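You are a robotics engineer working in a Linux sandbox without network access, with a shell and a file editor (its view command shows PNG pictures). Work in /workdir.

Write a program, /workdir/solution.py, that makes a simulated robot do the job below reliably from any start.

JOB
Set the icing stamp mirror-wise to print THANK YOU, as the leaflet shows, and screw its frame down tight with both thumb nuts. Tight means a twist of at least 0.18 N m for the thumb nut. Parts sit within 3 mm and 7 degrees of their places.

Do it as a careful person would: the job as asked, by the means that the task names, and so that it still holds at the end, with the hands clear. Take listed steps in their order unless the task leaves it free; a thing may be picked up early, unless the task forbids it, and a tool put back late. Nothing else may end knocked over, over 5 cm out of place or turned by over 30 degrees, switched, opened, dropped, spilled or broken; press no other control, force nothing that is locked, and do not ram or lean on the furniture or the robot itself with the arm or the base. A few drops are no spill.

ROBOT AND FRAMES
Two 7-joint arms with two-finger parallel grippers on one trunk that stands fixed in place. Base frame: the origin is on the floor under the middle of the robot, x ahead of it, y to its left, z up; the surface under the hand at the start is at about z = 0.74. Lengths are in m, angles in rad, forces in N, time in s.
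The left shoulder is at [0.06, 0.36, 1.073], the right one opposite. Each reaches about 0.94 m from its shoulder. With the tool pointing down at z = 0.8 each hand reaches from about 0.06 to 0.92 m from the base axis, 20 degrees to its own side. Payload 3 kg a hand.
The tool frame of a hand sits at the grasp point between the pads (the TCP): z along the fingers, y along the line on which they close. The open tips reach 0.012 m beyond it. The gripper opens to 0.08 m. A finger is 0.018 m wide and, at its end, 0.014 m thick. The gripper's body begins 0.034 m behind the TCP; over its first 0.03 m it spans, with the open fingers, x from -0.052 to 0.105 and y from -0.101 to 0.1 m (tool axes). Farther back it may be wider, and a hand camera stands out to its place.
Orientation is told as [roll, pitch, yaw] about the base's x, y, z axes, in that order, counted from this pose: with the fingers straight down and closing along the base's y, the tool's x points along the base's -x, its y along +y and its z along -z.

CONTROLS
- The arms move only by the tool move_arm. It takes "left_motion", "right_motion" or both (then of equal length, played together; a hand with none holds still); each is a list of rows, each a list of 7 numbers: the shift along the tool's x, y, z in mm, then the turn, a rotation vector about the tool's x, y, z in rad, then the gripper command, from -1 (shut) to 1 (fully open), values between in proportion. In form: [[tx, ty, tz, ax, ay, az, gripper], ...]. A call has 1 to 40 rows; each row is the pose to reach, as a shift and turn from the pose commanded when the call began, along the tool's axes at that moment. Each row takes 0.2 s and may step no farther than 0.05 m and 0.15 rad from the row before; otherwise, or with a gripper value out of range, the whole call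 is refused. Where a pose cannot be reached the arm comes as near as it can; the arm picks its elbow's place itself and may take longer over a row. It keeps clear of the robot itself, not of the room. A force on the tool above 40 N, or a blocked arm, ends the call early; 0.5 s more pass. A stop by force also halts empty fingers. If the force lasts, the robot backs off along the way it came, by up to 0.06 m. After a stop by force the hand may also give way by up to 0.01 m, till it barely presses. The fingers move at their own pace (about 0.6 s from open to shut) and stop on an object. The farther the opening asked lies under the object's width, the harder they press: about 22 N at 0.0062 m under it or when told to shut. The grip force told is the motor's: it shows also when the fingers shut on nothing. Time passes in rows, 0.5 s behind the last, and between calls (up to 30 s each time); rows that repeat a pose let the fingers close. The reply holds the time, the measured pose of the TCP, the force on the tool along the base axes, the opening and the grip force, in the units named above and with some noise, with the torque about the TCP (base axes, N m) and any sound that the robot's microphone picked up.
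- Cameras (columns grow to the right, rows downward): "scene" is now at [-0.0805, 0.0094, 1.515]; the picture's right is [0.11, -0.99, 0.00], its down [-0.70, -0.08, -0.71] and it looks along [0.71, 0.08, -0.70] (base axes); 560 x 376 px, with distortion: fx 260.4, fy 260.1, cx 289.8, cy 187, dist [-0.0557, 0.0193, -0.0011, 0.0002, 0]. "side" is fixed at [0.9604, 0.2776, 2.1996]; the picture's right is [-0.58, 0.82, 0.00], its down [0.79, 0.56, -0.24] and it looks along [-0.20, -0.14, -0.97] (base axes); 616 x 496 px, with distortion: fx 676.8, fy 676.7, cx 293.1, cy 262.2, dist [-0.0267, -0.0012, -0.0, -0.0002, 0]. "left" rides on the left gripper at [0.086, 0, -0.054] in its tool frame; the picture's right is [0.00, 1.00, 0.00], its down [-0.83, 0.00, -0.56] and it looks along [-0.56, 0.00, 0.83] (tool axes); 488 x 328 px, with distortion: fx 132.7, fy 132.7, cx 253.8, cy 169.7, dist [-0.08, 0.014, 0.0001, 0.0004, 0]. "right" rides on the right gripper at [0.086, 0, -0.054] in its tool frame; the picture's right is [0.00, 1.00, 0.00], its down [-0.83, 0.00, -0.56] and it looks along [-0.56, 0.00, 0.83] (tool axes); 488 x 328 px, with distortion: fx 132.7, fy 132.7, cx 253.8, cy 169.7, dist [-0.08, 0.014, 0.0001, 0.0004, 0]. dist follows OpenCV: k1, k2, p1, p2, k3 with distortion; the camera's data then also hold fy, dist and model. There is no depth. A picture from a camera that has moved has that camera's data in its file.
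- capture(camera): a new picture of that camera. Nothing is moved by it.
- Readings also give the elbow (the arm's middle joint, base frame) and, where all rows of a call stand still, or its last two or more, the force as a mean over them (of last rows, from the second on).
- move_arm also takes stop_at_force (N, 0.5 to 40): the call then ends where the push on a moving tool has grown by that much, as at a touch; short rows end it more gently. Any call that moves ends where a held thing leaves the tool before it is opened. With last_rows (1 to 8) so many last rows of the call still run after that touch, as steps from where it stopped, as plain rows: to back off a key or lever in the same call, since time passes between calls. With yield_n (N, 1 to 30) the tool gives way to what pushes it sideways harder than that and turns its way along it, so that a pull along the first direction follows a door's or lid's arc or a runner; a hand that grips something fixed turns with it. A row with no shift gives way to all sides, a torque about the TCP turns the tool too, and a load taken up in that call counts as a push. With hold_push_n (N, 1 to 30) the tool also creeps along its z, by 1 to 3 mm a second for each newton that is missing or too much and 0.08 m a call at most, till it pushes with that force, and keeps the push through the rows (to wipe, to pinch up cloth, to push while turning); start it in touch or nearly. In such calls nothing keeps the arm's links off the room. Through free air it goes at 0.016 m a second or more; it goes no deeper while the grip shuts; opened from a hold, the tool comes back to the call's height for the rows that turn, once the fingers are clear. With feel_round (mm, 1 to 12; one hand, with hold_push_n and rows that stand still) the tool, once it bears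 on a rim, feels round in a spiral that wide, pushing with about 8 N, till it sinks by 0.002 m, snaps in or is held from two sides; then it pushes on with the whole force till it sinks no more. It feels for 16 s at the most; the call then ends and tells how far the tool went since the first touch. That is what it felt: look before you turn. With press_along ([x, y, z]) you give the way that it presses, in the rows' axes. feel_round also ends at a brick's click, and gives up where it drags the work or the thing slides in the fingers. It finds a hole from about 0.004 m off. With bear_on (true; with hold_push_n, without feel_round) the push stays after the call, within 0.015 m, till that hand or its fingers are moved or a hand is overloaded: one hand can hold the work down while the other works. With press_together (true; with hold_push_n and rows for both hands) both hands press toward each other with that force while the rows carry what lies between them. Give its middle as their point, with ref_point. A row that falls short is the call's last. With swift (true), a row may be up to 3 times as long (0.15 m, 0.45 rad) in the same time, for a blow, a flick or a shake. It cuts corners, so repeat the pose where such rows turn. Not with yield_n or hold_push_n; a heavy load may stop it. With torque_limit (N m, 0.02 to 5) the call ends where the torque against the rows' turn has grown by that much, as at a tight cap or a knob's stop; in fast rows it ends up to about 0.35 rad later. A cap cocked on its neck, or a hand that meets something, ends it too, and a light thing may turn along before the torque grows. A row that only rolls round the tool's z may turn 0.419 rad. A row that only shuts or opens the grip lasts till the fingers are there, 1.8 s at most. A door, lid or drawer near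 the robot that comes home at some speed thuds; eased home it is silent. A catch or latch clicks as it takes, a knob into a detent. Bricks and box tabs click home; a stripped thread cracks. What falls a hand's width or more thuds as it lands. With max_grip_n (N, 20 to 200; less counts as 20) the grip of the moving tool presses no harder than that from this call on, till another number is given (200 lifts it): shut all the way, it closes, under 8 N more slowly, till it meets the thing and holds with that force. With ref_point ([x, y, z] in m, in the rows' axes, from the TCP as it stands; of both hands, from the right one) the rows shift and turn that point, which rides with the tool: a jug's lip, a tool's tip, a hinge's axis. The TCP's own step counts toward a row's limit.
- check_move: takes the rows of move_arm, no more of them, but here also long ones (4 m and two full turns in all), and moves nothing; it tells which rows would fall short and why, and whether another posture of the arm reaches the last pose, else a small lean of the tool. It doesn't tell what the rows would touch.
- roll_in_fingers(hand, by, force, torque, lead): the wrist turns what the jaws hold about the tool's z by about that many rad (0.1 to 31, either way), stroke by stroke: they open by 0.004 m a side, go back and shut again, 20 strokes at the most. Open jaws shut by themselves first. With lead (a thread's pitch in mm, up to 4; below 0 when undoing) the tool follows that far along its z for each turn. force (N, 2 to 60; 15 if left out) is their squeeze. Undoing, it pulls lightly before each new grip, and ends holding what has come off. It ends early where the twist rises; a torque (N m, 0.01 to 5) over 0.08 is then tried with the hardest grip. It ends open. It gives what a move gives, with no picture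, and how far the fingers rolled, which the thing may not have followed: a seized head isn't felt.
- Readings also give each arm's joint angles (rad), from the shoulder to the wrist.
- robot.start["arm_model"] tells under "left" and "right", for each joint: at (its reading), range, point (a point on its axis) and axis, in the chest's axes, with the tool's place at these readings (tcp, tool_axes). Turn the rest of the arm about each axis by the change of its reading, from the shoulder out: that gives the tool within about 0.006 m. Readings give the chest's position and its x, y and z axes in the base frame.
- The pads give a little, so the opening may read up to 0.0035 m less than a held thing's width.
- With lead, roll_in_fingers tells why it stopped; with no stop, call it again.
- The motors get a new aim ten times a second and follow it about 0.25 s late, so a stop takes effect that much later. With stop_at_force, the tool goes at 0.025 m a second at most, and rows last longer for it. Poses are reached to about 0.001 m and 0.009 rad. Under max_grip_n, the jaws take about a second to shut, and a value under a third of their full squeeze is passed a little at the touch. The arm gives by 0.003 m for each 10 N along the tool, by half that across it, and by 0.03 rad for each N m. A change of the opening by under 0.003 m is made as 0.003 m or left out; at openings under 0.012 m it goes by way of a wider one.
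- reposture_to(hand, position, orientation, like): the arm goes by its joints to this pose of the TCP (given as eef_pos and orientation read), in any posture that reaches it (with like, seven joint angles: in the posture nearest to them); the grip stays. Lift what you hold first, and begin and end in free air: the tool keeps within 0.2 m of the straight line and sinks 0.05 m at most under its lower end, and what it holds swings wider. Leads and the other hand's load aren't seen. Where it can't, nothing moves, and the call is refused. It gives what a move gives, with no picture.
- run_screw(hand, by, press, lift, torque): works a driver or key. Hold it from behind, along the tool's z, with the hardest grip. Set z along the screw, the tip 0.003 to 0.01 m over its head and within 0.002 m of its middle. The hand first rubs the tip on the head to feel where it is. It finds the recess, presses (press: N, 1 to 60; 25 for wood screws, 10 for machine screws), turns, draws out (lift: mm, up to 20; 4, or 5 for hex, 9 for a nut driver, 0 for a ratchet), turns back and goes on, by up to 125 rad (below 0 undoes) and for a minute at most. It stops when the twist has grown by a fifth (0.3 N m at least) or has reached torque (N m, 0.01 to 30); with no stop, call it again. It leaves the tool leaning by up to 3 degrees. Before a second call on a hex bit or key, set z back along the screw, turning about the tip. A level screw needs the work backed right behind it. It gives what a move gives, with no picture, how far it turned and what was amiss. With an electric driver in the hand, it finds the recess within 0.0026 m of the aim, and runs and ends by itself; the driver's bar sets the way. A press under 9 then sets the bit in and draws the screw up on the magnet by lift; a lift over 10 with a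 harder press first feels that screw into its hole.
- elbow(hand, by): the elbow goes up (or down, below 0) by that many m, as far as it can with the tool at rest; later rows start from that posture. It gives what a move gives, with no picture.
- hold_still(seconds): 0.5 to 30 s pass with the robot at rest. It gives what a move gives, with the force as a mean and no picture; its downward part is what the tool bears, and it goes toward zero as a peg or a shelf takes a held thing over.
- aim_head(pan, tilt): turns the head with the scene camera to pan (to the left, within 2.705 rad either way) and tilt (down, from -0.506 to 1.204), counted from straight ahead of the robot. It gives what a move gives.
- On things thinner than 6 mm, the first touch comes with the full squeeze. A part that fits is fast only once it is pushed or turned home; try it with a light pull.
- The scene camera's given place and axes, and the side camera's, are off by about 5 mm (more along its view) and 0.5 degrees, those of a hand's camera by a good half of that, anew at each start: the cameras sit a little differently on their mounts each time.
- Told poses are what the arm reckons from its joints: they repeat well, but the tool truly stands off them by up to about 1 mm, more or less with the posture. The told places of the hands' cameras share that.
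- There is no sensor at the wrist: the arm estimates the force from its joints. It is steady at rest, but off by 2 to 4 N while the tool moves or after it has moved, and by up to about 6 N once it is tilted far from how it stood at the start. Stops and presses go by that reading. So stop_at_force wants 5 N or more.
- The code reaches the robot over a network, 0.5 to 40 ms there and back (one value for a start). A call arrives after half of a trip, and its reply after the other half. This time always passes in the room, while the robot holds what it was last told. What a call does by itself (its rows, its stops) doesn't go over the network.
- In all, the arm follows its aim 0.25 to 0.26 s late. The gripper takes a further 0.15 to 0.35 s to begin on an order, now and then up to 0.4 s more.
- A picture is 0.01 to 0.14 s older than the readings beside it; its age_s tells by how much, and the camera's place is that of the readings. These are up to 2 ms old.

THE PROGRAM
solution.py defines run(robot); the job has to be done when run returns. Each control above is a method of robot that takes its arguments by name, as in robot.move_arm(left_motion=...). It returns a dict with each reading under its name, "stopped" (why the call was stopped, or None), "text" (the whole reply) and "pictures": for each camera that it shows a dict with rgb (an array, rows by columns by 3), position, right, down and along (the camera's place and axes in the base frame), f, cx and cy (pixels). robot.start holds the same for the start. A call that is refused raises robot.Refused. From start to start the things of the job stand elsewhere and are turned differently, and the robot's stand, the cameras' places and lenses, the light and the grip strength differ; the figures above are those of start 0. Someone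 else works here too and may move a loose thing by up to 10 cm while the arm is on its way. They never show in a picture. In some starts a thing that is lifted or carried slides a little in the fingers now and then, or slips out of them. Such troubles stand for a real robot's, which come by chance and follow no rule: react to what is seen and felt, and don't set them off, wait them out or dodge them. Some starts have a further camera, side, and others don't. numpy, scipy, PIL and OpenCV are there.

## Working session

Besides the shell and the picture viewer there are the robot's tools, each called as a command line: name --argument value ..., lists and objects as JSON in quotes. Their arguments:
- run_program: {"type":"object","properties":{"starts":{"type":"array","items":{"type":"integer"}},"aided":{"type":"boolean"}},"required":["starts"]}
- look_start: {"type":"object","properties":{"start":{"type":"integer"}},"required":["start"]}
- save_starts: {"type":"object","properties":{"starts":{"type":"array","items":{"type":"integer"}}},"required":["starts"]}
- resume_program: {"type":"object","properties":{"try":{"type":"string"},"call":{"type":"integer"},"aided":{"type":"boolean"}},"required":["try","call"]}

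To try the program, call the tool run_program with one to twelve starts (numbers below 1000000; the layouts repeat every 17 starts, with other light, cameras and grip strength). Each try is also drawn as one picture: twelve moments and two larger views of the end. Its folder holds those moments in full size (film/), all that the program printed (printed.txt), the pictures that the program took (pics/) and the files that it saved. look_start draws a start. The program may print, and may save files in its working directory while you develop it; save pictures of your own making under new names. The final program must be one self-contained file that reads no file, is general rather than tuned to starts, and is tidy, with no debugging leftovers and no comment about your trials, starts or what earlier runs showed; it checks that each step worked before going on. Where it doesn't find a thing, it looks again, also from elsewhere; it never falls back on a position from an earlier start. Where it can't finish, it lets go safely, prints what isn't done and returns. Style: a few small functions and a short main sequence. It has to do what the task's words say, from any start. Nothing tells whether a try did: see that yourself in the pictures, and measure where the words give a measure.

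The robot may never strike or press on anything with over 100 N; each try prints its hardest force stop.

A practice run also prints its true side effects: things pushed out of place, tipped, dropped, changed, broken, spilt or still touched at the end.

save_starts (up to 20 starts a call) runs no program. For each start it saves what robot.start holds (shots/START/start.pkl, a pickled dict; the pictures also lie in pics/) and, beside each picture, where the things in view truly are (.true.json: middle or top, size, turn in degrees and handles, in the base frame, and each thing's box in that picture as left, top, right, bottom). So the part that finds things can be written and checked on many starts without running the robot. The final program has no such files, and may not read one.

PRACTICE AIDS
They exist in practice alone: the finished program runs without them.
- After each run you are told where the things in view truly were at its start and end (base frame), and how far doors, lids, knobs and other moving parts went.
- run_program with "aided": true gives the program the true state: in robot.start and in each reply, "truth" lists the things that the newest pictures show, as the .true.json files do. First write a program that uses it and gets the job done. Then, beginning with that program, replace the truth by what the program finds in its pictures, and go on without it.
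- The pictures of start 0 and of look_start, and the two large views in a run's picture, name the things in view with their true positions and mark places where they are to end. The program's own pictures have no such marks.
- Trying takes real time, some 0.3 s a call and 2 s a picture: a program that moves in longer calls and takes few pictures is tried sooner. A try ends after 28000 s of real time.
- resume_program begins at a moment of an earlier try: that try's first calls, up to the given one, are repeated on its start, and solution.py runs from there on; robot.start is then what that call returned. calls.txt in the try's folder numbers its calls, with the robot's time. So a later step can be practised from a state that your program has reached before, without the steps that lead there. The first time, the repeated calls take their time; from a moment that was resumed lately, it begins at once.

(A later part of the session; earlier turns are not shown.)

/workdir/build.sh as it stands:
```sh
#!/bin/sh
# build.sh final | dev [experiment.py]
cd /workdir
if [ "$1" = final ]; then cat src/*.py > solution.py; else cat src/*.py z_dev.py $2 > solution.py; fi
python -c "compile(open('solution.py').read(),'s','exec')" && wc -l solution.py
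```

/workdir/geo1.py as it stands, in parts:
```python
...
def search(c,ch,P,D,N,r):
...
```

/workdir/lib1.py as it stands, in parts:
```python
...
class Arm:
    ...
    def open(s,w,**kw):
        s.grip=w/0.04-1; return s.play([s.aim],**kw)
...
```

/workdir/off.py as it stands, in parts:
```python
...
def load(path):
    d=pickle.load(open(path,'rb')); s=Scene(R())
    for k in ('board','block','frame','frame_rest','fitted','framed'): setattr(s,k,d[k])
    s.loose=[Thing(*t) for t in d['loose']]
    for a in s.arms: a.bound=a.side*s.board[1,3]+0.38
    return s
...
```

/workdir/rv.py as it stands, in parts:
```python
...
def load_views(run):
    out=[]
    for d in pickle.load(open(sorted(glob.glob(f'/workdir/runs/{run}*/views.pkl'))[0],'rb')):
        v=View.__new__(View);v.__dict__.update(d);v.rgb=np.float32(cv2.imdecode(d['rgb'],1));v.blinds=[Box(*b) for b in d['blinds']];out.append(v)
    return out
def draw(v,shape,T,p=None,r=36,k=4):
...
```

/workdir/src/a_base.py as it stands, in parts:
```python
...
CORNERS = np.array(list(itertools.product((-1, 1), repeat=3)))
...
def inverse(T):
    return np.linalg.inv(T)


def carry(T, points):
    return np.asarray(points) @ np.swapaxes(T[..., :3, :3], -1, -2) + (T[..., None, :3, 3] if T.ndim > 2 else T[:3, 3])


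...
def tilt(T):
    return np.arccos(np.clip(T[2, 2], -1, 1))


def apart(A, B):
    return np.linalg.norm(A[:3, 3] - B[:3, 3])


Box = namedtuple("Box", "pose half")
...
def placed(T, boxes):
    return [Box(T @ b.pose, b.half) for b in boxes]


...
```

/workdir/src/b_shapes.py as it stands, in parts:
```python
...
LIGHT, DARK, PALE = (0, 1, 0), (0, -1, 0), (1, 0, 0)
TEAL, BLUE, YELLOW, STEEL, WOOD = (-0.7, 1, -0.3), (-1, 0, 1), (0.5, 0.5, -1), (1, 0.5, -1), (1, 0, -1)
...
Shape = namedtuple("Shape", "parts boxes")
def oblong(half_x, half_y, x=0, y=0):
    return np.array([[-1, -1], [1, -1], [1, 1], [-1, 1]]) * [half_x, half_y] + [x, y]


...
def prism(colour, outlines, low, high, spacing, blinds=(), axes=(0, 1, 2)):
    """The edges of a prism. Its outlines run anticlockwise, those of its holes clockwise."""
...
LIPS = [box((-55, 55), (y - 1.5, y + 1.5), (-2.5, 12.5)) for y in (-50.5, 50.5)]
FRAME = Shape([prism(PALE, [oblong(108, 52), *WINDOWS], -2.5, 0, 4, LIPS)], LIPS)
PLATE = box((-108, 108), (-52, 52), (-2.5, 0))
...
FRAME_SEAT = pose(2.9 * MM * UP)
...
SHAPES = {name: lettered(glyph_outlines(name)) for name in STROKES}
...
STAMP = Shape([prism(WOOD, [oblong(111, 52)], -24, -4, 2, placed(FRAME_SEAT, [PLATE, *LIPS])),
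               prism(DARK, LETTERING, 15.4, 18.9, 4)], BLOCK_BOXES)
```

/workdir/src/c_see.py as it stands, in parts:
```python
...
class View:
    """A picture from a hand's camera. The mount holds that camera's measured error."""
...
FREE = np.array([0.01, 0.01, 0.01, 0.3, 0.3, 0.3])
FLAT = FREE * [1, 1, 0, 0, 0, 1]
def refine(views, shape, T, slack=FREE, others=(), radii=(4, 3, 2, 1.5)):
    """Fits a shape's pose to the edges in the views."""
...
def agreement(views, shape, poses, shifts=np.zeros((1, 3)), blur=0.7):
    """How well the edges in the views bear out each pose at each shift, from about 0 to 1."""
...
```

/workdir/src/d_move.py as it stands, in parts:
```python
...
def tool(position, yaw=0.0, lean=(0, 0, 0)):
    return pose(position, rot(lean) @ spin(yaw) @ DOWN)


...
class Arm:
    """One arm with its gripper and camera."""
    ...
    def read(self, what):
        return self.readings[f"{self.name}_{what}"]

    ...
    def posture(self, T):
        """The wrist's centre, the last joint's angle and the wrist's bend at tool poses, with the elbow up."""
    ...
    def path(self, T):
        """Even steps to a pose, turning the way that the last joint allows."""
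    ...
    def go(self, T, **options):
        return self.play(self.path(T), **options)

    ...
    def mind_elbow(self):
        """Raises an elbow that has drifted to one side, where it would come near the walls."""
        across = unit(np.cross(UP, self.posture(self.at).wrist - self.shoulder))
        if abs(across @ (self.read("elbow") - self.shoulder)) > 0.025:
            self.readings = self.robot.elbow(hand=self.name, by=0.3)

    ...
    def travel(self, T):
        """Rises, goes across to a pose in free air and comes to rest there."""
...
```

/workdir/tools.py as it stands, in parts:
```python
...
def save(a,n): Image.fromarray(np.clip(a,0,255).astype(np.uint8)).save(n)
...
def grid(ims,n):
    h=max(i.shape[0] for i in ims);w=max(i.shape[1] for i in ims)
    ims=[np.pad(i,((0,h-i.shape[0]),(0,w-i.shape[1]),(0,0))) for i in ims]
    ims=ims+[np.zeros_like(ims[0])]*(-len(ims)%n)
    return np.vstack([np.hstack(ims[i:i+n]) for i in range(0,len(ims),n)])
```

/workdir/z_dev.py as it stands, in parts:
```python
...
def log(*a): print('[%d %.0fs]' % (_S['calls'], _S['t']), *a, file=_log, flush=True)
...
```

```bash
cd /workdir && grep -h " frame True\| frame False" runs/0{27,28,29,32,33}*/log.txt | cut -c1-140 | head -80; cat > t16.py <<'E'
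from rv import *
V=[v for v in load_views('033_start48') if v.tag=='frame']
print([(v.call,v.hand) for v in V])
st=pickle.load(open('runs/033_start48/state_620.pkl','rb'))
ims=[draw(v,FRAME,st['block']@FRAME_SEAT,r=110,k=3) for v in V[2:8]]
save('v/a.png',grid(ims,3))
E
OMP_NUM_THREADS=1 python t16.py
```

```text
[563 824s]  frame True (-0.2 0.3 0.2 yaw 0.1 tilt 0.8) TRUE stamp frame d=[-0.1 -0.2  4.3] yaw -90.0 tilt 0
[566 825s]  frame True (-1.3 0.3 0.4 yaw 0.0 tilt 0.7) TRUE stamp frame d=[-0.  -2.4  4.1] yaw -90.0 tilt 0
[646 946s]  frame False (-1.4 -1.8 2.2 yaw -0.8 tilt 2.8) TRUE stamp frame d=[ 1.  -0.4  2.3] yaw -91.0 tilt 0
[654 952s]  frame True (1.4 0.3 0.6 yaw 0.2 tilt 0.7) TRUE stamp frame d=[0.9 1.4 3.9] yaw -91.0 tilt 0
[657 954s]  frame True (1.5 2.4 -0.2 yaw 0.3 tilt 1.2) TRUE stamp frame d=[-0.1  1.6  4.7] yaw -91.0 tilt 0
[844 1235s]  frame True (0.1 -0.4 0.8 yaw 0.1 tilt 0.7) TRUE stamp frame d=[ 0.2 -0.9  3.7] yaw -98.0 tilt 0
[847 1238s]  frame True (0.0 0.8 0.1 yaw 0.2 tilt 1.2) TRUE stamp frame d=[-0.  -0.8  4.4] yaw -98.0 tilt 0
[594 873s]  frame True (0.4 0.9 1.0 yaw 0.2 tilt 1.0) TRUE stamp frame d=[-0.3 -0.3  3.5] yaw -101.0 tilt 0
[597 875s]  frame True (0.2 2.1 -0.5 yaw -0.2 tilt 0.9) TRUE stamp frame d=[ 0.4 -0.3  5. ] yaw -101.0 tilt 0
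[598 874s]  frame True (0.3 0.0 1.3 yaw -0.1 tilt 0.6) TRUE stamp frame d=[-0.1 -1.   3.2] yaw -90.0 tilt 0
[601 877s]  frame True (1.0 1.0 0.4 yaw -0.2 tilt 0.9) TRUE stamp frame d=[-0.  -0.2  4.1] yaw -90.0 tilt 0
[622 926s]  frame True (0.3 -0.2 0.8 yaw 0.1 tilt 0.7) TRUE stamp frame d=[ 0.1 -0.2  3.7] yaw -91.0 tilt 0
[625 928s]  frame True (0.4 1.8 0.2 yaw 0.3 tilt 1.1) TRUE stamp frame d=[ 0.2 -0.1  4.3] yaw -91.0 tilt 0
[283 1250s]  frame True (-0.4 -0.5 0.8 yaw -0.2 tilt 0.2) TRUE stamp frame d=[ 0.9 -1.7  3.7] yaw -90.0 tilt 0
[286 1252s]  frame True (0.5 -0.2 0.7 yaw -0.0 tilt 0.7) TRUE stamp frame d=[ 0.6 -0.7  3.8] yaw -90.0 tilt 0
[492 711s]  frame True (0.2 0.2 1.1 yaw 0.2 tilt 0.9) TRUE stamp frame d=[ 0.1 -1.   3.4] yaw -89.0 tilt 0
[495 713s]  frame True (-1.2 0.2 0.2 yaw -0.0 tilt 1.1) TRUE stamp frame d=[ 0.1 -2.3  4.3] yaw -88.0 tilt 0
[770 1135s]  frame True (0.1 -0.8 2.1 yaw 0.2 tilt 1.2) TRUE stamp frame d=[ 1.7 -0.4  3.4] yaw -90.0 tilt 0
[773 1137s]  frame True (1.2 1.2 1.7 yaw -0.2 tilt 0.6) TRUE stamp frame d=[0.7 0.7 2.8] yaw -90.0 tilt 0
[623 945s]  frame True (-0.4 -0.6 0.6 yaw -0.4 tilt 1.1) TRUE stamp frame d=[ 0.8 -0.3  3.9] yaw -89.0 tilt 0
[626 947s]  frame True (-0.5 0.1 0.2 yaw -0.3 tilt 1.2) TRUE stamp frame d=[ 0.1 -0.4  4.3] yaw -88.0 tilt 0
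[555 818s]  frame True (0.1 0.4 1.2 yaw 0.4 tilt 0.7) TRUE stamp frame d=[0.5 0.9 3.3] yaw -87.0 tilt 0
[558 820s]  frame True (0.8 2.3 0.0 yaw 0.1 tilt 1.0) TRUE stamp frame d=[0.5 1.6 4.5] yaw -87.0 tilt 0
[695 1078s]  frame True (0.2 -0.0 0.6 yaw -0.1 tilt 0.7) TRUE stamp frame d=[ 0.4 -1.1  3.9] yaw -90.0 tilt 0
[698 1080s]  frame True (0.1 -0.2 0.6 yaw -0.1 tilt 1.0) TRUE stamp frame d=[ 0.5 -1.2  3.9] yaw -90.0 tilt 0
[628 906s]  frame True (0.2 0.4 1.0 yaw 0.0 tilt 0.9) TRUE stamp frame d=[-0.2 -0.6  3.5] yaw -90.0 tilt 0
[631 908s]  frame True (0.4 -0.2 -0.3 yaw 0.0 tilt 1.0) TRUE stamp frame d=[ 0.4 -0.4  4.8] yaw -89.0 tilt 0
[770 1132s]  frame True (-0.3 -0.9 1.2 yaw 0.8 tilt 1.8) TRUE stamp frame d=[ 0.1 -1.4  3.3] yaw -92.0 tilt 0
[773 1134s]  frame True (-0.5 -1.9 2.0 yaw -0.0 tilt 0.3) TRUE stamp frame d=[ 1.  -1.6  2.5] yaw -92.0 tilt 0
[764 1074s]  frame True (0.3 0.9 2.4 yaw -0.3 tilt 0.7) TRUE stamp frame d=[ 0.1 -0.9  3.1] yaw -89.0 tilt 1
[767 1076s]  frame True (0.3 2.4 -0.2 yaw -0.2 tilt 1.0) TRUE stamp frame d=[-0.4 -0.9  4.7] yaw -89.0 tilt 0
[675 1017s]  frame True (-0.2 -0.4 0.9 yaw -0.3 tilt 0.9) TRUE stamp frame d=[-0.2 -1.   3.6] yaw -92.0 tilt 0
[678 1019s]  frame True (-0.1 0.3 0.3 yaw -0.3 tilt 0.8) TRUE stamp frame d=[ 0.1 -0.9  4.2] yaw -92.0 tilt 0
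[819 1181s]  frame True (0.1 0.3 0.9 yaw -0.0 tilt 0.8) TRUE stamp frame d=[ 1.4 -0.   3.6] yaw -92.0 tilt 0
[822 1183s]  frame True (0.9 0.4 0.3 yaw -0.2 tilt 0.4) TRUE stamp frame d=[1.3 0.8 4.2] yaw -92.0 tilt 0
[734 1090s]  frame True (0.2 -0.1 1.3 yaw 0.2 tilt 0.7) TRUE stamp frame d=[-0.1  1.8  4.2] yaw -90.0 tilt 1
[737 1093s]  frame True (1.2 1.5 -1.0 yaw 0.2 tilt 1.4) TRUE stamp frame d=[0.4 2.8 5.5] yaw -90.0 tilt 0
[727 1063s]  frame True (0.3 -1.3 1.2 yaw 0.0 tilt 0.9) TRUE stamp frame d=[-0.1  0.6  3.3] yaw -90.0 tilt 0
[730 1065s]  frame True (0.9 -0.1 1.1 yaw -0.3 tilt 0.2) TRUE stamp frame d=[0.7 1.2 3.4] yaw -90.0 tilt 0
[537 755s]  frame True (0.4 -0.3 1.3 yaw -0.4 tilt 1.0) TRUE stamp frame d=[ 0.1 -0.7  3.2] yaw -89.0 tilt 0
[540 758s]  frame True (0.7 1.3 0.3 yaw -0.4 tilt 1.1) TRUE stamp frame d=[ 0.5 -0.4  4.2] yaw -89.0 tilt 0
[844 1312s]  frame True (-1.2 0.4 1.2 yaw 0.1 tilt 0.6) TRUE stamp frame d=[ 1.6 -0.3  3.3] yaw -90.0 tilt 0
[847 1314s]  frame True (-1.9 0.9 -0.7 yaw 0.2 tilt 0.7) TRUE stamp frame d=[ 1.1 -1.   5.2] yaw -90.0 tilt 0
[806 1228s]  frame True (-0.6 -0.9 1.2 yaw 0.2 tilt 0.4) TRUE stamp frame d=[ 0.6 -0.5  3.3] yaw -91.0 tilt 0
[809 1230s]  frame True (-0.3 -0.5 0.5 yaw 0.3 tilt 0.9) TRUE stamp frame d=[ 0.2 -0.1  4. ] yaw -91.0 tilt 0
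[638 950s]  frame False (-1.6 2.6 7.3 yaw 1.9 tilt 10.4) TRUE stamp frame d=[-2.5 -0.6  5.2] yaw -93.0 tilt 5
[646 955s]  frame True (-0.7 -0.9 3.7 yaw -0.7 tilt 1.8) TRUE stamp frame d=[ 1.  -1.7  2.8] yaw -92.0 tilt 1
[649 957s]  frame False (-2.5 5.8 -1.6 yaw 0.1 tilt 2.0) TRUE stamp frame d=[-4.8 -3.4  6.1] yaw -92.0 tilt 0
[(622, 'left'), (624, 'left'), (651, 'left'), (667, 'left'), (684, 'left'), (700, 'left'), (719, 'left'), (740, 'left'), (756, 'left')]Traceback (most recent call last):
  File "/workdir/t16.py", line 6, in <module>
    save('v/a.png',grid(ims,3))
    ~~~~^^^^^^^^^^^^^^^^^^^^^^^
  File "/workdir/tools.py", line 4, in save
    def save(a,n): Image.fromarray(np.clip(a,0,255).astype(np.uint8)).save(n)
                                   ~~~~~~~^^^^^^^^^
    return _wrapfunc(a, 'clip', a_min, a_max, out=out, **kwargs)
    return _wrapit(obj, method, *args, **kwds)
    result = getattr(arr, method)(*args, **kwds)
    return um.clip(a, min, max, out=out, **kwargs)
           ~~~~~~~^^^^^^^^^^^^^^^^^^^^^^^^^^^^^^^^
numpy._core._exceptions._UFuncNoLoopError: ufunc 'clip' did not contain a loop with signature matching types (dtype('<U7'), dtype('int64'), dtype('int64')) -> None
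```

```bash
cd /workdir && cat tools.py | head -20; cat > t16.py <<'E'
from rv import *
V=[v for v in load_views('033_start48') if 622<=v.call<=667]
print([(v.call,v.hand,v.tag) for v in V])
st=pickle.load(open('runs/033_start48/state_620.pkl','rb'))
ims=[draw(v,None,st['block']@FRAME_SEAT,r=105,k=2) for v in V if v.call in (622,632,638,646,649,651)]
save(grid(ims,3),'v/a.png')
E
OMP_NUM_THREADS=1 python t16.py
```

```text
import pickle, json, numpy as np, cv2
from PIL import Image
def up(a,k): return cv2.resize(a,None,fx=k,fy=k,interpolation=cv2.INTER_CUBIC)
def save(a,n): Image.fromarray(np.clip(a,0,255).astype(np.uint8)).save(n)
def load(f):
    f=f.replace('.png','')
    d=json.load(open(f+'.json'))
    for k in ('position','right','down','along','dist'): d[k]=np.array(d[k],float)
    d['rgb']=np.array(Image.open(f+'.png').convert('RGB')); return d
def proj(c,P):
    q=(np.asarray(P,float)-c['position'])@np.array([c['right'],c['down'],c['along']]).T
    z=np.maximum(q[...,2],1e-6); x=q[...,0]/z;y=q[...,1]/z
    k1,k2,p1,p2,k3=c['dist']; r2=x*x+y*y; g=1+k1*r2+k2*r2*r2+k3*r2**3
    return np.stack([c['f']*(x*g+2*p1*x*y+p2*(r2+2*x*x))+c['cx'], c['fy']*(y*g+p1*(r2+2*y*y)+2*p2*x*y)+c['cy']],-1)
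def ortho(c,o,u,v,w,h,res):
    a=(np.arange(int(w/res))+.5)*res-w/2; b=(np.arange(int(h/res))+.5)*res-h/2
    P=np.array(o)+a[None,:,None]*np.array(u)+b[:,None,None]*np.array(v)
    m=proj(c,P).astype(np.float32)
    return cv2.remap(c['rgb'],m[...,0],m[...,1],cv2.INTER_CUBIC)
def top(c,o,w,h,res): return ortho(c,o,[0,-1,0],[-1,0,0],w,h,res)
[(622, 'left', 'frame'), (624, 'left', 'frame'), (632, 'left', 'take'), (638, 'left', 'take'), (640, 'left', 'take'), (646, 'left', 'take'), (649, 'left', 'take'), (651, 'left', 'frame'), (654, 'left', 'overview'), (660, 'right', 'overview'), (667, 'left', 'frame')]
```

View /workdir/v/a.png

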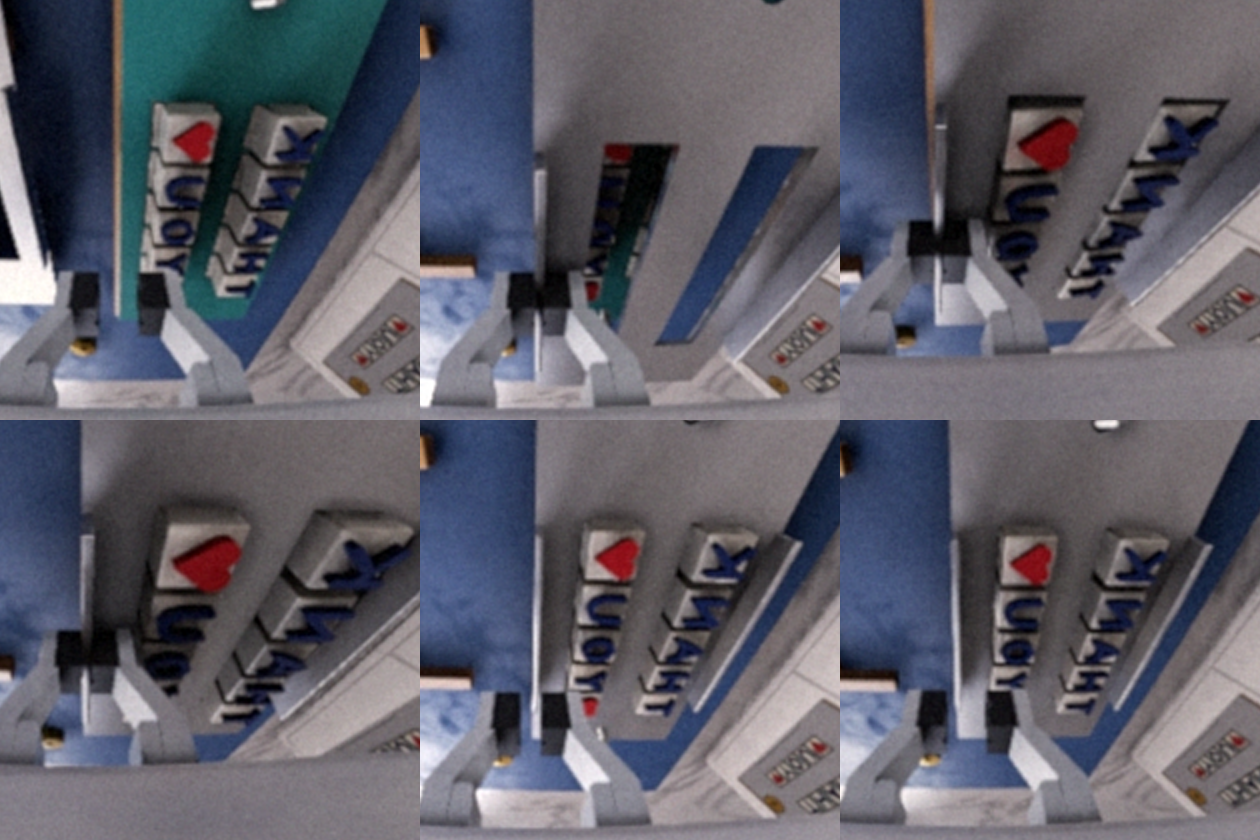

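```bash
cd /workdir && cat > t17.py <<'E'
# collect frame-stage views
from rv import *
import re,os
out=[]
for d in sorted(glob.glob('runs/0[23]*')):
    if not os.path.exists(d+'/views.pkl') or d<'runs/027': continue
    L=open(d+'/log.txt').read()
    calls=[(int(m[1]),m[2],int(m[3])) for m in re.finditer(r'\[(\d+) \d+s\]  frame (True|False) .* tilt (\d+)\n',L)]
    sts=[int(m[1]) for m in re.finditer(r'\[(\d+) \d+s\] STATE frame',L)]
    if not calls: continue
    V={v['call']:v for v in pickle.load(open(d+'/views.pkl','rb'))}
    for c,r,t in calls:
        st=pickle.load(open(d+'/state_%d.pkl'%max(s for s in sts if s<c),'rb'))
        out.append((d,c,r,t,V[c],st))
pickle.dump(out,open('v/frame_views.pkl','wb'));print(len(out))
E
OMP_NUM_THREADS=1 python t17.py
cat > t18.py <<'E'
from rv import *
def mk(d):
    v=View.__new__(View);v.__dict__.update(d);v.rgb=np.float32(cv2.imdecode(d['rgb'],1));v.blinds=[Box(*b) for b in d['blinds']];return v
D=pickle.load(open('v/frame_views.pkl','rb'))
RIM=Shape([prism(PALE,[oblong(108,52)],-2.5,0,4,LIPS)],LIPS)
RIM2=Shape([prism(STEEL,[oblong(108,52)],-2.5,0,4,LIPS)],LIPS)
RIM3=Shape([prism(PALE,[oblong(108,52)],-2.5,0,4,LIPS),prism(PALE,[oblong(55,1.5,0,y) for y in(-50.5,50.5)],0,12.5,4,LIPS)],LIPS)
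S=np.array([.001,.001,.01,.3,.3,.01])
res={}
for d,c,r,t,vd,st in D:
    v=mk(vd); tb=[x for x in v.truth if 'block' in x['name']]
    B=st['block']; B2=refine([v],STAMP,B,FLAT,radii=(5,3,2,1.5))
    tiles=[s for k,seat in st['fitted'] for s in placed(B2@seat,SHAPES[k].boxes)]
    line='%s %d t%d A%.2f mv%.1f|'%(d[5:],c,t,agreement([v],STAMP,B2[None]).item(),apart(B,B2)*1e3)
    for name,sh,sl,oth in(('cur',FRAME,FREE,()),('oth',FRAME,FREE,tiles),('rim',RIM,FREE,tiles),('rimS',RIM,S,tiles),('rim3',RIM3,S,tiles)):
        T=refine([v],sh,B2@FRAME_SEAT,sl,oth,radii=(8,5,3,2,1.5)); E=inverse(B2@FRAME_SEAT)@T
        hi=abs(carry(E,CORNERS*PLATE.half*[1,1,0])[:,2]).max()*1e3
        line+=' %s z%5.1f t%4.1f hi%5.1f a%.2f|'%(name,E[2,3]*1e3,np.degrees(tilt(E)),hi,agreement([v],sh,T[None]).item())
        res.setdefault(name,[]).append(hi if t<2 else 0)
    if t>=2 or '48' in d or max(x[-1] for x in res.values())>5: print(line)
for k,x in res.items(): print(k,np.percentile(x,[50,90,100]))
E
OMP_NUM_THREADS=1 python t18.py
```

```text
48
027_start1 646 t0 A0.67 mv1.5| cur z  2.2 t 2.8 hi  7.4 a0.56| oth z  1.2 t 0.5 hi  2.0 a0.53| rim z -1.4 t 1.6 hi  3.6 a0.95| rimS z  0.5 t 0.5 hi  1.1 a0.94| rim3 z  0.3 t 2.3 hi  5.1 a0.61|
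027_start3 598 t0 A0.60 mv1.4| cur z  1.5 t 0.6 hi  2.7 a0.46| oth z  1.2 t 0.6 hi  2.4 a0.46| rim z  1.9 t 0.5 hi  3.0 a0.93| rimS z  3.2 t 1.6 hi  5.2 a0.85| rim3 z  1.5 t 1.6 hi  4.8 a0.59|
032_start28 770 t0 A0.57 mv1.0| cur z  1.2 t 1.8 hi  5.0 a0.36| oth z  1.9 t 2.4 hi  6.9 a0.36| rim z  0.2 t 0.7 hi  1.2 a0.75| rimS z  0.3 t 0.7 hi  1.3 a0.76| rim3 z -0.2 t 1.2 hi  2.4 a0.46|
033_start43 844 t0 A0.61 mv1.2| cur z  1.2 t 0.6 hi  1.9 a0.62| oth z  1.2 t 0.6 hi  2.0 a0.62| rim z -0.1 t 2.8 hi  3.4 a0.95| rimS z  0.1 t 2.4 hi  3.0 a0.95| rim3 z  2.9 t 1.5 hi  6.0 a0.77|
033_start48 638 t5 A0.46 mv2.1| cur z  4.5 t 8.9 hi 12.6 a0.26| oth z 10.3 t 5.5 hi 21.5 a0.21| rim z  3.4 t 2.4 hi  8.2 a0.01| rimS z  1.2 t 1.9 hi  3.8 a0.28| rim3 z -0.3 t 4.6 hi  9.9 a0.33|
033_start48 646 t1 A0.46 mv1.6| cur z  3.6 t 2.3 hi  8.1 a0.48| oth z  2.9 t 0.7 hi  4.3 a0.46| rim z  1.2 t 1.3 hi  3.2 a0.18| rimS z  4.6 t 2.3 hi  6.7 a0.82| rim3 z  2.4 t 1.7 hi  5.9 a0.62|
033_start48 649 t0 A0.70 mv0.4| cur z  0.0 t 0.7 hi  1.3 a0.48| oth z  0.3 t 0.5 hi  1.3 a0.52| rim z  0.4 t 0.4 hi  1.3 a0.86| rimS z  0.4 t 0.4 hi  1.3 a0.85| rim3 z  0.3 t 0.4 hi  1.1 a0.85|
cur [1.8  2.87 8.09]
oth [1.86 3.03 6.87]
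rim [1.6  3.1  3.69]
rimS [1.56 3.16 6.74]
rim3 [2.29 4.8  5.97]
```

```bash
cd /workdir && for f in runs/0{27,28,29,32,33}*/log.txt; do sed -n '/STATE frame/,/STATE screw_on/p' $f | grep "go False\|locate FRAME" | head -4 | tail -3 | cut -c1-130 | sed "s|^|$(echo $f | cut -c6-16) |"; done | head -70
```

```text
027_start0/ [560 821s]   locate FRAME 1 0.86 moved [-0.56  0.37  1.37] -0.36
027_start0/ [563 824s]   locate FRAME 1 0.60 moved [ 0.29  0.09 -1.02] 0.21
027_start0/ [566 825s]   locate FRAME 1 0.57 moved [-0.05  1.11  0.16] -0.11
027_start1/ [640 942s]   locate FRAME 1 0.85 moved [-0.22  0.47  0.68] 0.07
027_start1/ [646 946s]   locate FRAME 1 0.56 moved [-1.15  1.14  1.45] -0.70
027_start1/ [648 947s]   locate FRAME 1 0.85 moved [-0.    0.01 -0.25] 0.04
027_start10 [839 1232s]   locate FRAME 1 0.80 moved [ 0.02 -0.74  0.34] -0.23
027_start10 [844 1235s]   locate FRAME 1 0.64 moved [-0.21  0.31  0.53] -0.12
027_start10 [847 1238s]   locate FRAME 1 0.61 moved [ 1.2  -0.1  -0.76] 0.12
027_start12 [591 870s]   locate FRAME 1 0.83 moved [-0.72 -0.13  1.43] -0.28
027_start12 [594 873s]   locate FRAME 1 0.61 moved [ 0.59  0.09 -0.27] 0.47
027_start12 [597 875s]   locate FRAME 1 0.66 moved [ 1.22 -0.07 -1.43] -0.38
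027_start3/ [592 870s]   locate FRAME 1 0.80 moved [-0.12 -0.28  0.82] -0.24
027_start3/ [598 874s]   locate FRAME 1 0.47 moved [0.09 0.4  0.04] 0.22
027_start3/ [601 877s]   locate FRAME 1 0.60 moved [ 0.98 -0.78 -0.85] -0.11
027_start8/ [616 921s]   locate FRAME 1 0.83 moved [ 0.12 -0.2   0.5 ] 0.01
027_start8/ [622 926s]   locate FRAME 1 0.63 moved [-0.23  0.07  0.14] -0.12
027_start8/ [625 928s]   locate FRAME 1 0.58 moved [ 1.98 -0.15 -0.53] 0.27
028_start3/ [30 895s]   locate FRAME 1 0.89 moved [ 0.06  0.55 -0.48] -0.25
028_start3/ [37 906s]   go False (558.8 45.2 756.0 yaw -89.9 lean 0) err [ 0.29 -0.49 25.9 ] F [2.7, -2.3, 0.4]
028_start3/ [63 942s]   locate FRAME 1 0.93 moved [0.31 0.39 0.  ] 0.21
029_start2/ [489 709s]   locate FRAME 1 0.79 moved [-0.03  0.64  0.82] -0.07
029_start2/ [492 711s]   locate FRAME 1 0.60 moved [ 0.05 -0.17 -0.76] 0.27
029_start2/ [495 713s]   locate FRAME 1 0.52 moved [-0.04  1.37 -0.85] -0.18
029_start4/ [765 1131s]   locate FRAME 1 0.85 moved [-0.75  0.25 -0.06] 0.45
029_start4/ [770 1135s]   locate FRAME 1 0.59 moved [-0.84 -0.06  0.59] 0.32
029_start4/ [773 1137s]   locate FRAME 1 0.62 moved [ 2.02 -1.11 -0.48] -0.42
029_start5/ [617 941s]   locate FRAME 1 0.71 moved [ 0.15 -0.33  0.92] 0.22
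029_start5/ [623 945s]   locate FRAME 1 0.55 moved [-0.31  0.1  -0.77] -0.19
029_start5/ [626 947s]   locate FRAME 1 0.48 moved [ 0.71  0.1  -0.35] 0.10
029_start6/ [549 814s]   locate FRAME 1 0.86 moved [-0.56 -0.17 -4.6 ] 0.09
029_start6/ [555 818s]   locate FRAME 1 0.62 moved [-0.41  0.05  0.14] 0.12
029_start6/ [558 820s]   locate FRAME 1 0.65 moved [ 1.98 -0.64 -1.15] -0.33
029_start7/ [689 1072s]   locate FRAME 1 0.74 moved [-0.11  0.27 -0.92] -0.09
029_start7/ [695 1078s]   locate FRAME 1 0.63 moved [-0.22  0.06  0.2 ] -0.15
029_start7/ [698 1080s]   locate FRAME 1 0.60 moved [-0.15  0.12 -0.03] 0.02
032_start0/ [622 902s]   locate FRAME 1 0.84 moved [-0.44 -0.28 -0.91] -0.33
032_start0/ [628 906s]   locate FRAME 1 0.59 moved [ 0.07  0.26 -0.27] 0.24
032_start0/ [631 908s]   locate FRAME 1 0.52 moved [-0.57 -0.2  -1.3 ] 0.02
032_start28 [764 1127s]   locate FRAME 1 0.48 moved [ 0.11 -0.04 -0.24] 0.16
032_start28 [770 1132s]   locate FRAME 1 0.36 moved [-0.23  0.55  0.51] 0.83
032_start28 [773 1134s]   locate FRAME 1 0.39 moved [-0.94  0.22  0.82] -0.80
032_start30 [758 1069s]   locate FRAME 1 0.77 moved [-0.34  0.65  2.06] 0.05
032_start30 [764 1074s]   locate FRAME 1 0.59 moved [ 0.07 -0.2  -0.7 ] -0.00
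032_start30 [767 1076s]   locate FRAME 1 0.52 moved [ 1.51  0.02 -2.65] 0.10
032_start31 [670 1013s]   locate FRAME 1 0.70 moved [-0.28 -0.36  0.32] -0.32
032_start31 [675 1017s]   locate FRAME 1 0.56 moved [-0.2   0.11  0.02] -0.19
032_start31 [678 1019s]   locate FRAME 1 0.52 moved [ 0.73 -0.13 -0.67] 0.01
032_start33 [813 1177s]   locate FRAME 1 0.86 moved [-0.44  0.31  0.6 ] 0.06
032_start33 [819 1181s]   locate FRAME 1 0.62 moved [-0.2  -0.02  0.16] 0.14
032_start33 [822 1183s]   locate FRAME 1 0.58 moved [ 0.04 -0.81 -0.66] -0.15
033_start18 [728 1086s]   locate FRAME 1 0.69 moved [ 0.29  0.44 -0.38] -0.36
033_start18 [734 1090s]   locate FRAME 1 0.48 moved [-0.4  -0.6   0.31] 0.21
033_start18 [737 1093s]   locate FRAME 1 0.53 moved [ 1.52 -1.   -2.28] 0.03
033_start21 [721 1058s]   locate FRAME 1 0.88 moved [-0.42  0.2  -0.91] 0.10
033_start21 [727 1063s]   locate FRAME 1 0.66 moved [-0.43 -0.13  0.62] 0.30
033_start21 [730 1065s]   locate FRAME 1 0.63 moved [ 1.13 -0.57 -0.09] -0.31
033_start32 [531 751s]   locate FRAME 1 0.72 moved [-0.21 -0.04 -0.69] -0.49
033_start32 [537 755s]   locate FRAME 1 0.64 moved [-0.4   0.08  0.37] -0.03
033_start32 [540 758s]   locate FRAME 1 0.66 moved [ 1.53 -0.32 -1.07] 0.01
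033_start43 [838 1308s]   locate FRAME 1 0.80 moved [-0.49 -0.87  0.07] -0.24
033_start43 [844 1312s]   locate FRAME 1 0.62 moved [-0.29  0.64 -0.53] 0.05
033_start43 [847 1314s]   locate FRAME 1 0.60 moved [ 0.51  0.7  -1.91] 0.09
033_start45 [800 1223s]   locate FRAME 1 0.74 moved [-0.04  0.36 -0.66] -0.12
033_start45 [806 1228s]   locate FRAME 1 0.64 moved [-0.36 -0.02  0.34] -0.24
033_start45 [809 1230s]   locate FRAME 1 0.63 moved [ 0.32 -0.38 -0.78] 0.10
033_start48 [632 945s]   locate FRAME 1 0.65 moved [-0.04 -1.26  1.46] 1.03
033_start48 [637 950s]   go False (720.9 101.0 786.9 yaw -93.0 lean -1) err [0.43 0.04 9.67] F [2.9, 1.0, -1.0]
033_start48 [638 950s]   locate FRAME 1 0.40 moved [ 2.13  1.31 -2.56] 1.70
```

```bash
cd /workdir && cat > x9.py <<'E'
def experiment(robot):
    arm = Arm(robot, 'left'); arm.bound = 0.6
    def hit(): return 'leant' in arm.readings['text'] or arm.readings['stopped']
    def rep(n): print(n, 'tcp', arm.read('eef_pos'), 'wrist', arm.posture(arm.at).wrist.round(3), 'elbow', arm.read('elbow'), 'hit' if hit() else '')
    for x, z in ((0.5, 1.15), (0.55, 0.84)):
        arm.travel(tool([x, 0.3, z]))
        for y in np.arange(0.32, 0.52, 0.012):
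            arm.mind_elbow(); arm.go(tool([x, y, z]))
            if hit(): break
        rep('hand out')
        arm.go(tool([x, 0.25, z]))
        for y in (0.29, 0.2):
            arm.travel(tool([x, -0.05, z])); arm.readings = robot.elbow(hand='left', by=0.3); arm.go(tool([x, y, z])); rep(' drift')
            for k in range(14):
                if hit() or arm.read('elbow')[1] < 0.33: break
                arm.readings = robot.elbow(hand='left', by=-0.004)
            rep(' elbow out')
            arm.readings = robot.elbow(hand='left', by=0.3); arm.aim = arm.at
E
./build.sh dev x9.py
```

```text
1608 solution.py
```

run_program --starts '[18]' --aided true

```text
start 18: the program ran to its end; ended at 76 s after 76 calls; force stops 2, the hardest at 54 N; side effects: none; picture: runs/034_start18/film.png
truly, at the start (base frame, m): stamp block middle [0.765, -0.055, 0.771], turned -90.0 degrees; letter t tile middle [0.548, 0.191, 0.764], turned -130.0 degrees; letter h tile middle [0.632, -0.27, 0.764], turned 163.0 degrees; letter a tile middle [0.892, -0.301, 0.751], turned -61.0 degrees; letter n tile middle [0.887, 0.124, 0.752], turned -19.0 degrees; letter k tile middle [0.719, 0.098, 0.764], turned 161.0 degrees; heart tile middle [0.527, -0.27, 0.752], turned 8.0 degrees; letter y tile middle [0.565, -0.191, 0.764], turned 3.0 degrees; letter o tile middle [0.635, 0.238, 0.764], turned 38.0 degrees; letter u tile middle [0.731, -0.332, 0.764], turned -162.0 degrees; heart tile middle [0.76, 0.242, 0.764], turned 60.0 degrees; stamp frame middle [0.61, -0.055, 0.771], turned -90.0 degrees; thumb nut middle [0.615, 0.179, 0.757], turned -169.0 degrees; thumb nut middle [0.8, -0.361, 0.754], turned -9.0 degrees; frame rest middle [0.61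, -0.055, 0.758], turned -90.0 degrees; blue prep board middle [0.705, -0.055, 0.746], turned -90.0 degrees
truly, at the end (base frame, m): stamp block middle [0.765, -0.055, 0.771], turned -90.0 degrees; letter t tile middle [0.548, 0.191, 0.764], turned -130.0 degrees; letter h tile middle [0.632, -0.27, 0.764], turned 163.0 degrees; letter a tile middle [0.892, -0.301, 0.751], turned -61.0 degrees; letter n tile middle [0.887, 0.124, 0.752], turned -19.0 degrees; letter k tile middle [0.719, 0.098, 0.764], turned 161.0 degrees; heart tile middle [0.527, -0.27, 0.752], turned 8.0 degrees; letter y tile middle [0.565, -0.191, 0.764], turned 3.0 degrees; letter o tile middle [0.635, 0.238, 0.764], turned 38.0 degrees; letter u tile middle [0.731, -0.332, 0.764], turned -162.0 degrees; heart tile middle [0.76, 0.242, 0.764], turned 60.0 degrees; stamp frame middle [0.61, -0.055, 0.771], turned -90.0 degrees; thumb nut middle [0.615, 0.179, 0.757], turned -169.0 degrees; thumb nut middle [0.8, -0.361, 0.754], turned -9.0 degrees; frame rest middle [0.61, -0.055, 0.758], turned -90.0 degrees; blue prep board middle [0.705, -0.055, 0.746], turned -90.0 degrees
truly, parts that move: door lever turns from 0 (shut) to 40 (open) degrees: -0 at the start, -0 to -0 on the way, -0 at the end
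hand out tcp [0.4985, 0.4394, 1.1463] wrist [0.41 0.42 1.35] elbow [0.021, 0.3841, 1.396] hit
 drift tcp [0.4994, 0.2905, 1.1502] wrist [0.41 0.3  1.36] elbow [0.0271, 0.369, 1.3982] 
 elbow out tcp [0.4995, 0.2903, 1.1499] wrist [0.41 0.3  1.36] elbow [0.0271, 0.369, 1.3982] 
 drift tcp [0.5005, 0.199, 1.1494] wrist [0.42 0.23 1.36] elbow [0.05, 0.3582, 1.399] 
 elbow out tcp [0.5004, 0.199, 1.1495] wrist [0.42 0.23 1.36] elbow [0.05, 0.3582, 1.399] 
hand out tcp [0.5492, 0.4377, 0.8362] wrist [0.46 0.42 1.04] elbow [0.2261, 0.3711, 1.3539] hit
        ~^^^^^^^^^
  File "solution.py", line 704, in travel
    raise Trouble(f"the {self.name} hand did not get to its place: {reason or 'a joint was at its end'}")
<run_path>.Trouble: the left hand did not get to its place: a joint was at its end

grip 0.2 elbow 0.385 troubles 1
```

```bash
cd /workdir && python - <<'E'
import glob,re
for f in sorted(glob.glob('runs/03[23]*/log.txt')):
    L=open(f).read()
    by=float(re.search(r'overview \(\S+ (\S+)',L)[1])/1000
    R=[]
    for m in re.finditer(r'ELBOW (\w+) (\[.*?\]) (\[.*?\]) (\[.*?\]) (\[.*?\])',L):
        e,p=eval(m[2]),eval(m[4])
        if e[1]>0.425: R.append((round(by+0.597-0.115-e[1],3),m[1][:4],e[1],[round(x,2) for x in p]))
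    R.sort()
    npark=[r for r in R if r[3][2]<1.03]
    print(f[5:16],by,len(R),R[:2],'| work:',npark[:2])
E
```

```text
032_start0/ 0.1159 6 [(0.152, 'move', 0.446, [0.71, 0.4, 0.82]), (0.153, 'move', 0.445, [0.77, 0.4, 0.82])] | work: [(0.152, 'move', 0.446, [0.71, 0.4, 0.82]), (0.153, 'move', 0.445, [0.77, 0.4, 0.82])]
032_start28 0.0867 15 [(0.099, 'move', 0.4692, [0.67, 0.35, 0.77]), (0.101, 'move', 0.468, [0.67, 0.35, 0.77])] | work: [(0.099, 'move', 0.4692, [0.67, 0.35, 0.77]), (0.101, 'move', 0.468, [0.67, 0.35, 0.77])]
032_start30 0.09709999999999999 21 [(0.108, 'move', 0.4711, [0.62, 0.43, 0.76]), (0.108, 'move', 0.4711, [0.62, 0.43, 0.76])] | work: [(0.108, 'move', 0.4711, [0.62, 0.43, 0.76]), (0.108, 'move', 0.4711, [0.62, 0.43, 0.76])]
032_start31 0.1075 1 [(0.157, 'move', 0.4321, [0.76, 0.39, 0.82])] | work: [(0.157, 'move', 0.4321, [0.76, 0.39, 0.82])]
032_start33 -0.0535 1 [(-0.002, 'move', 0.4301, [0.51, 0.29, 1.1])] | work: []
032_start43 0.09670000000000001 8 [(0.129, 'move', 0.45, [0.64, 0.34, 0.77]), (0.129, 'move', 0.45, [0.64, 0.34, 0.77])] | work: [(0.129, 'move', 0.45, [0.64, 0.34, 0.77]), (0.129, 'move', 0.45, [0.64, 0.34, 0.77])]
033_start18 -0.0567 2 [(-0.005, 'move', 0.43, [0.5, 0.4, 1.15]), (-0.001, 'move', 0.4259, [0.51, 0.36, 1.13])] | work: []
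033_start21 -0.0079 1 [(0.046, 'move', 0.4281, [0.5, 0.4, 1.15])] | work: []
033_start32 0.002 3 [(0.051, 'move', 0.4332, [0.5, 0.4, 1.15]), (0.052, 'move', 0.432, [0.5, 0.4, 1.15])] | work: []
033_start43 0.09659999999999999 23 [(0.1, 'move', 0.4789, [0.64, 0.35, 0.77]), (0.1, 'move', 0.4789, [0.64, 0.35, 0.77])] | work: [(0.1, 'move', 0.4789, [0.64, 0.35, 0.77]), (0.1, 'move', 0.4789, [0.64, 0.35, 0.77])]
033_start45 0.0905 7 [(0.127, 'move', 0.4451, [0.67, 0.34, 0.83]), (0.141, 'move', 0.432, [0.5, 0.36, 1.09])] | work: [(0.127, 'move', 0.4451, [0.67, 0.34, 0.83]), (0.142, 'move', 0.4309, [0.68, 0.34, 0.77])]
033_start48 0.1061 5 [(0.13, 'move', 0.4578, [0.5, 0.4, 1.15]), (0.136, 'move', 0.452, [0.5, 0.4, 1.15])] | work: [(0.141, 'move', 0.4469, [0.76, 0.39, 0.83]), (0.153, 'elbo', 0.435, [0.76, 0.39, 0.83])]
```

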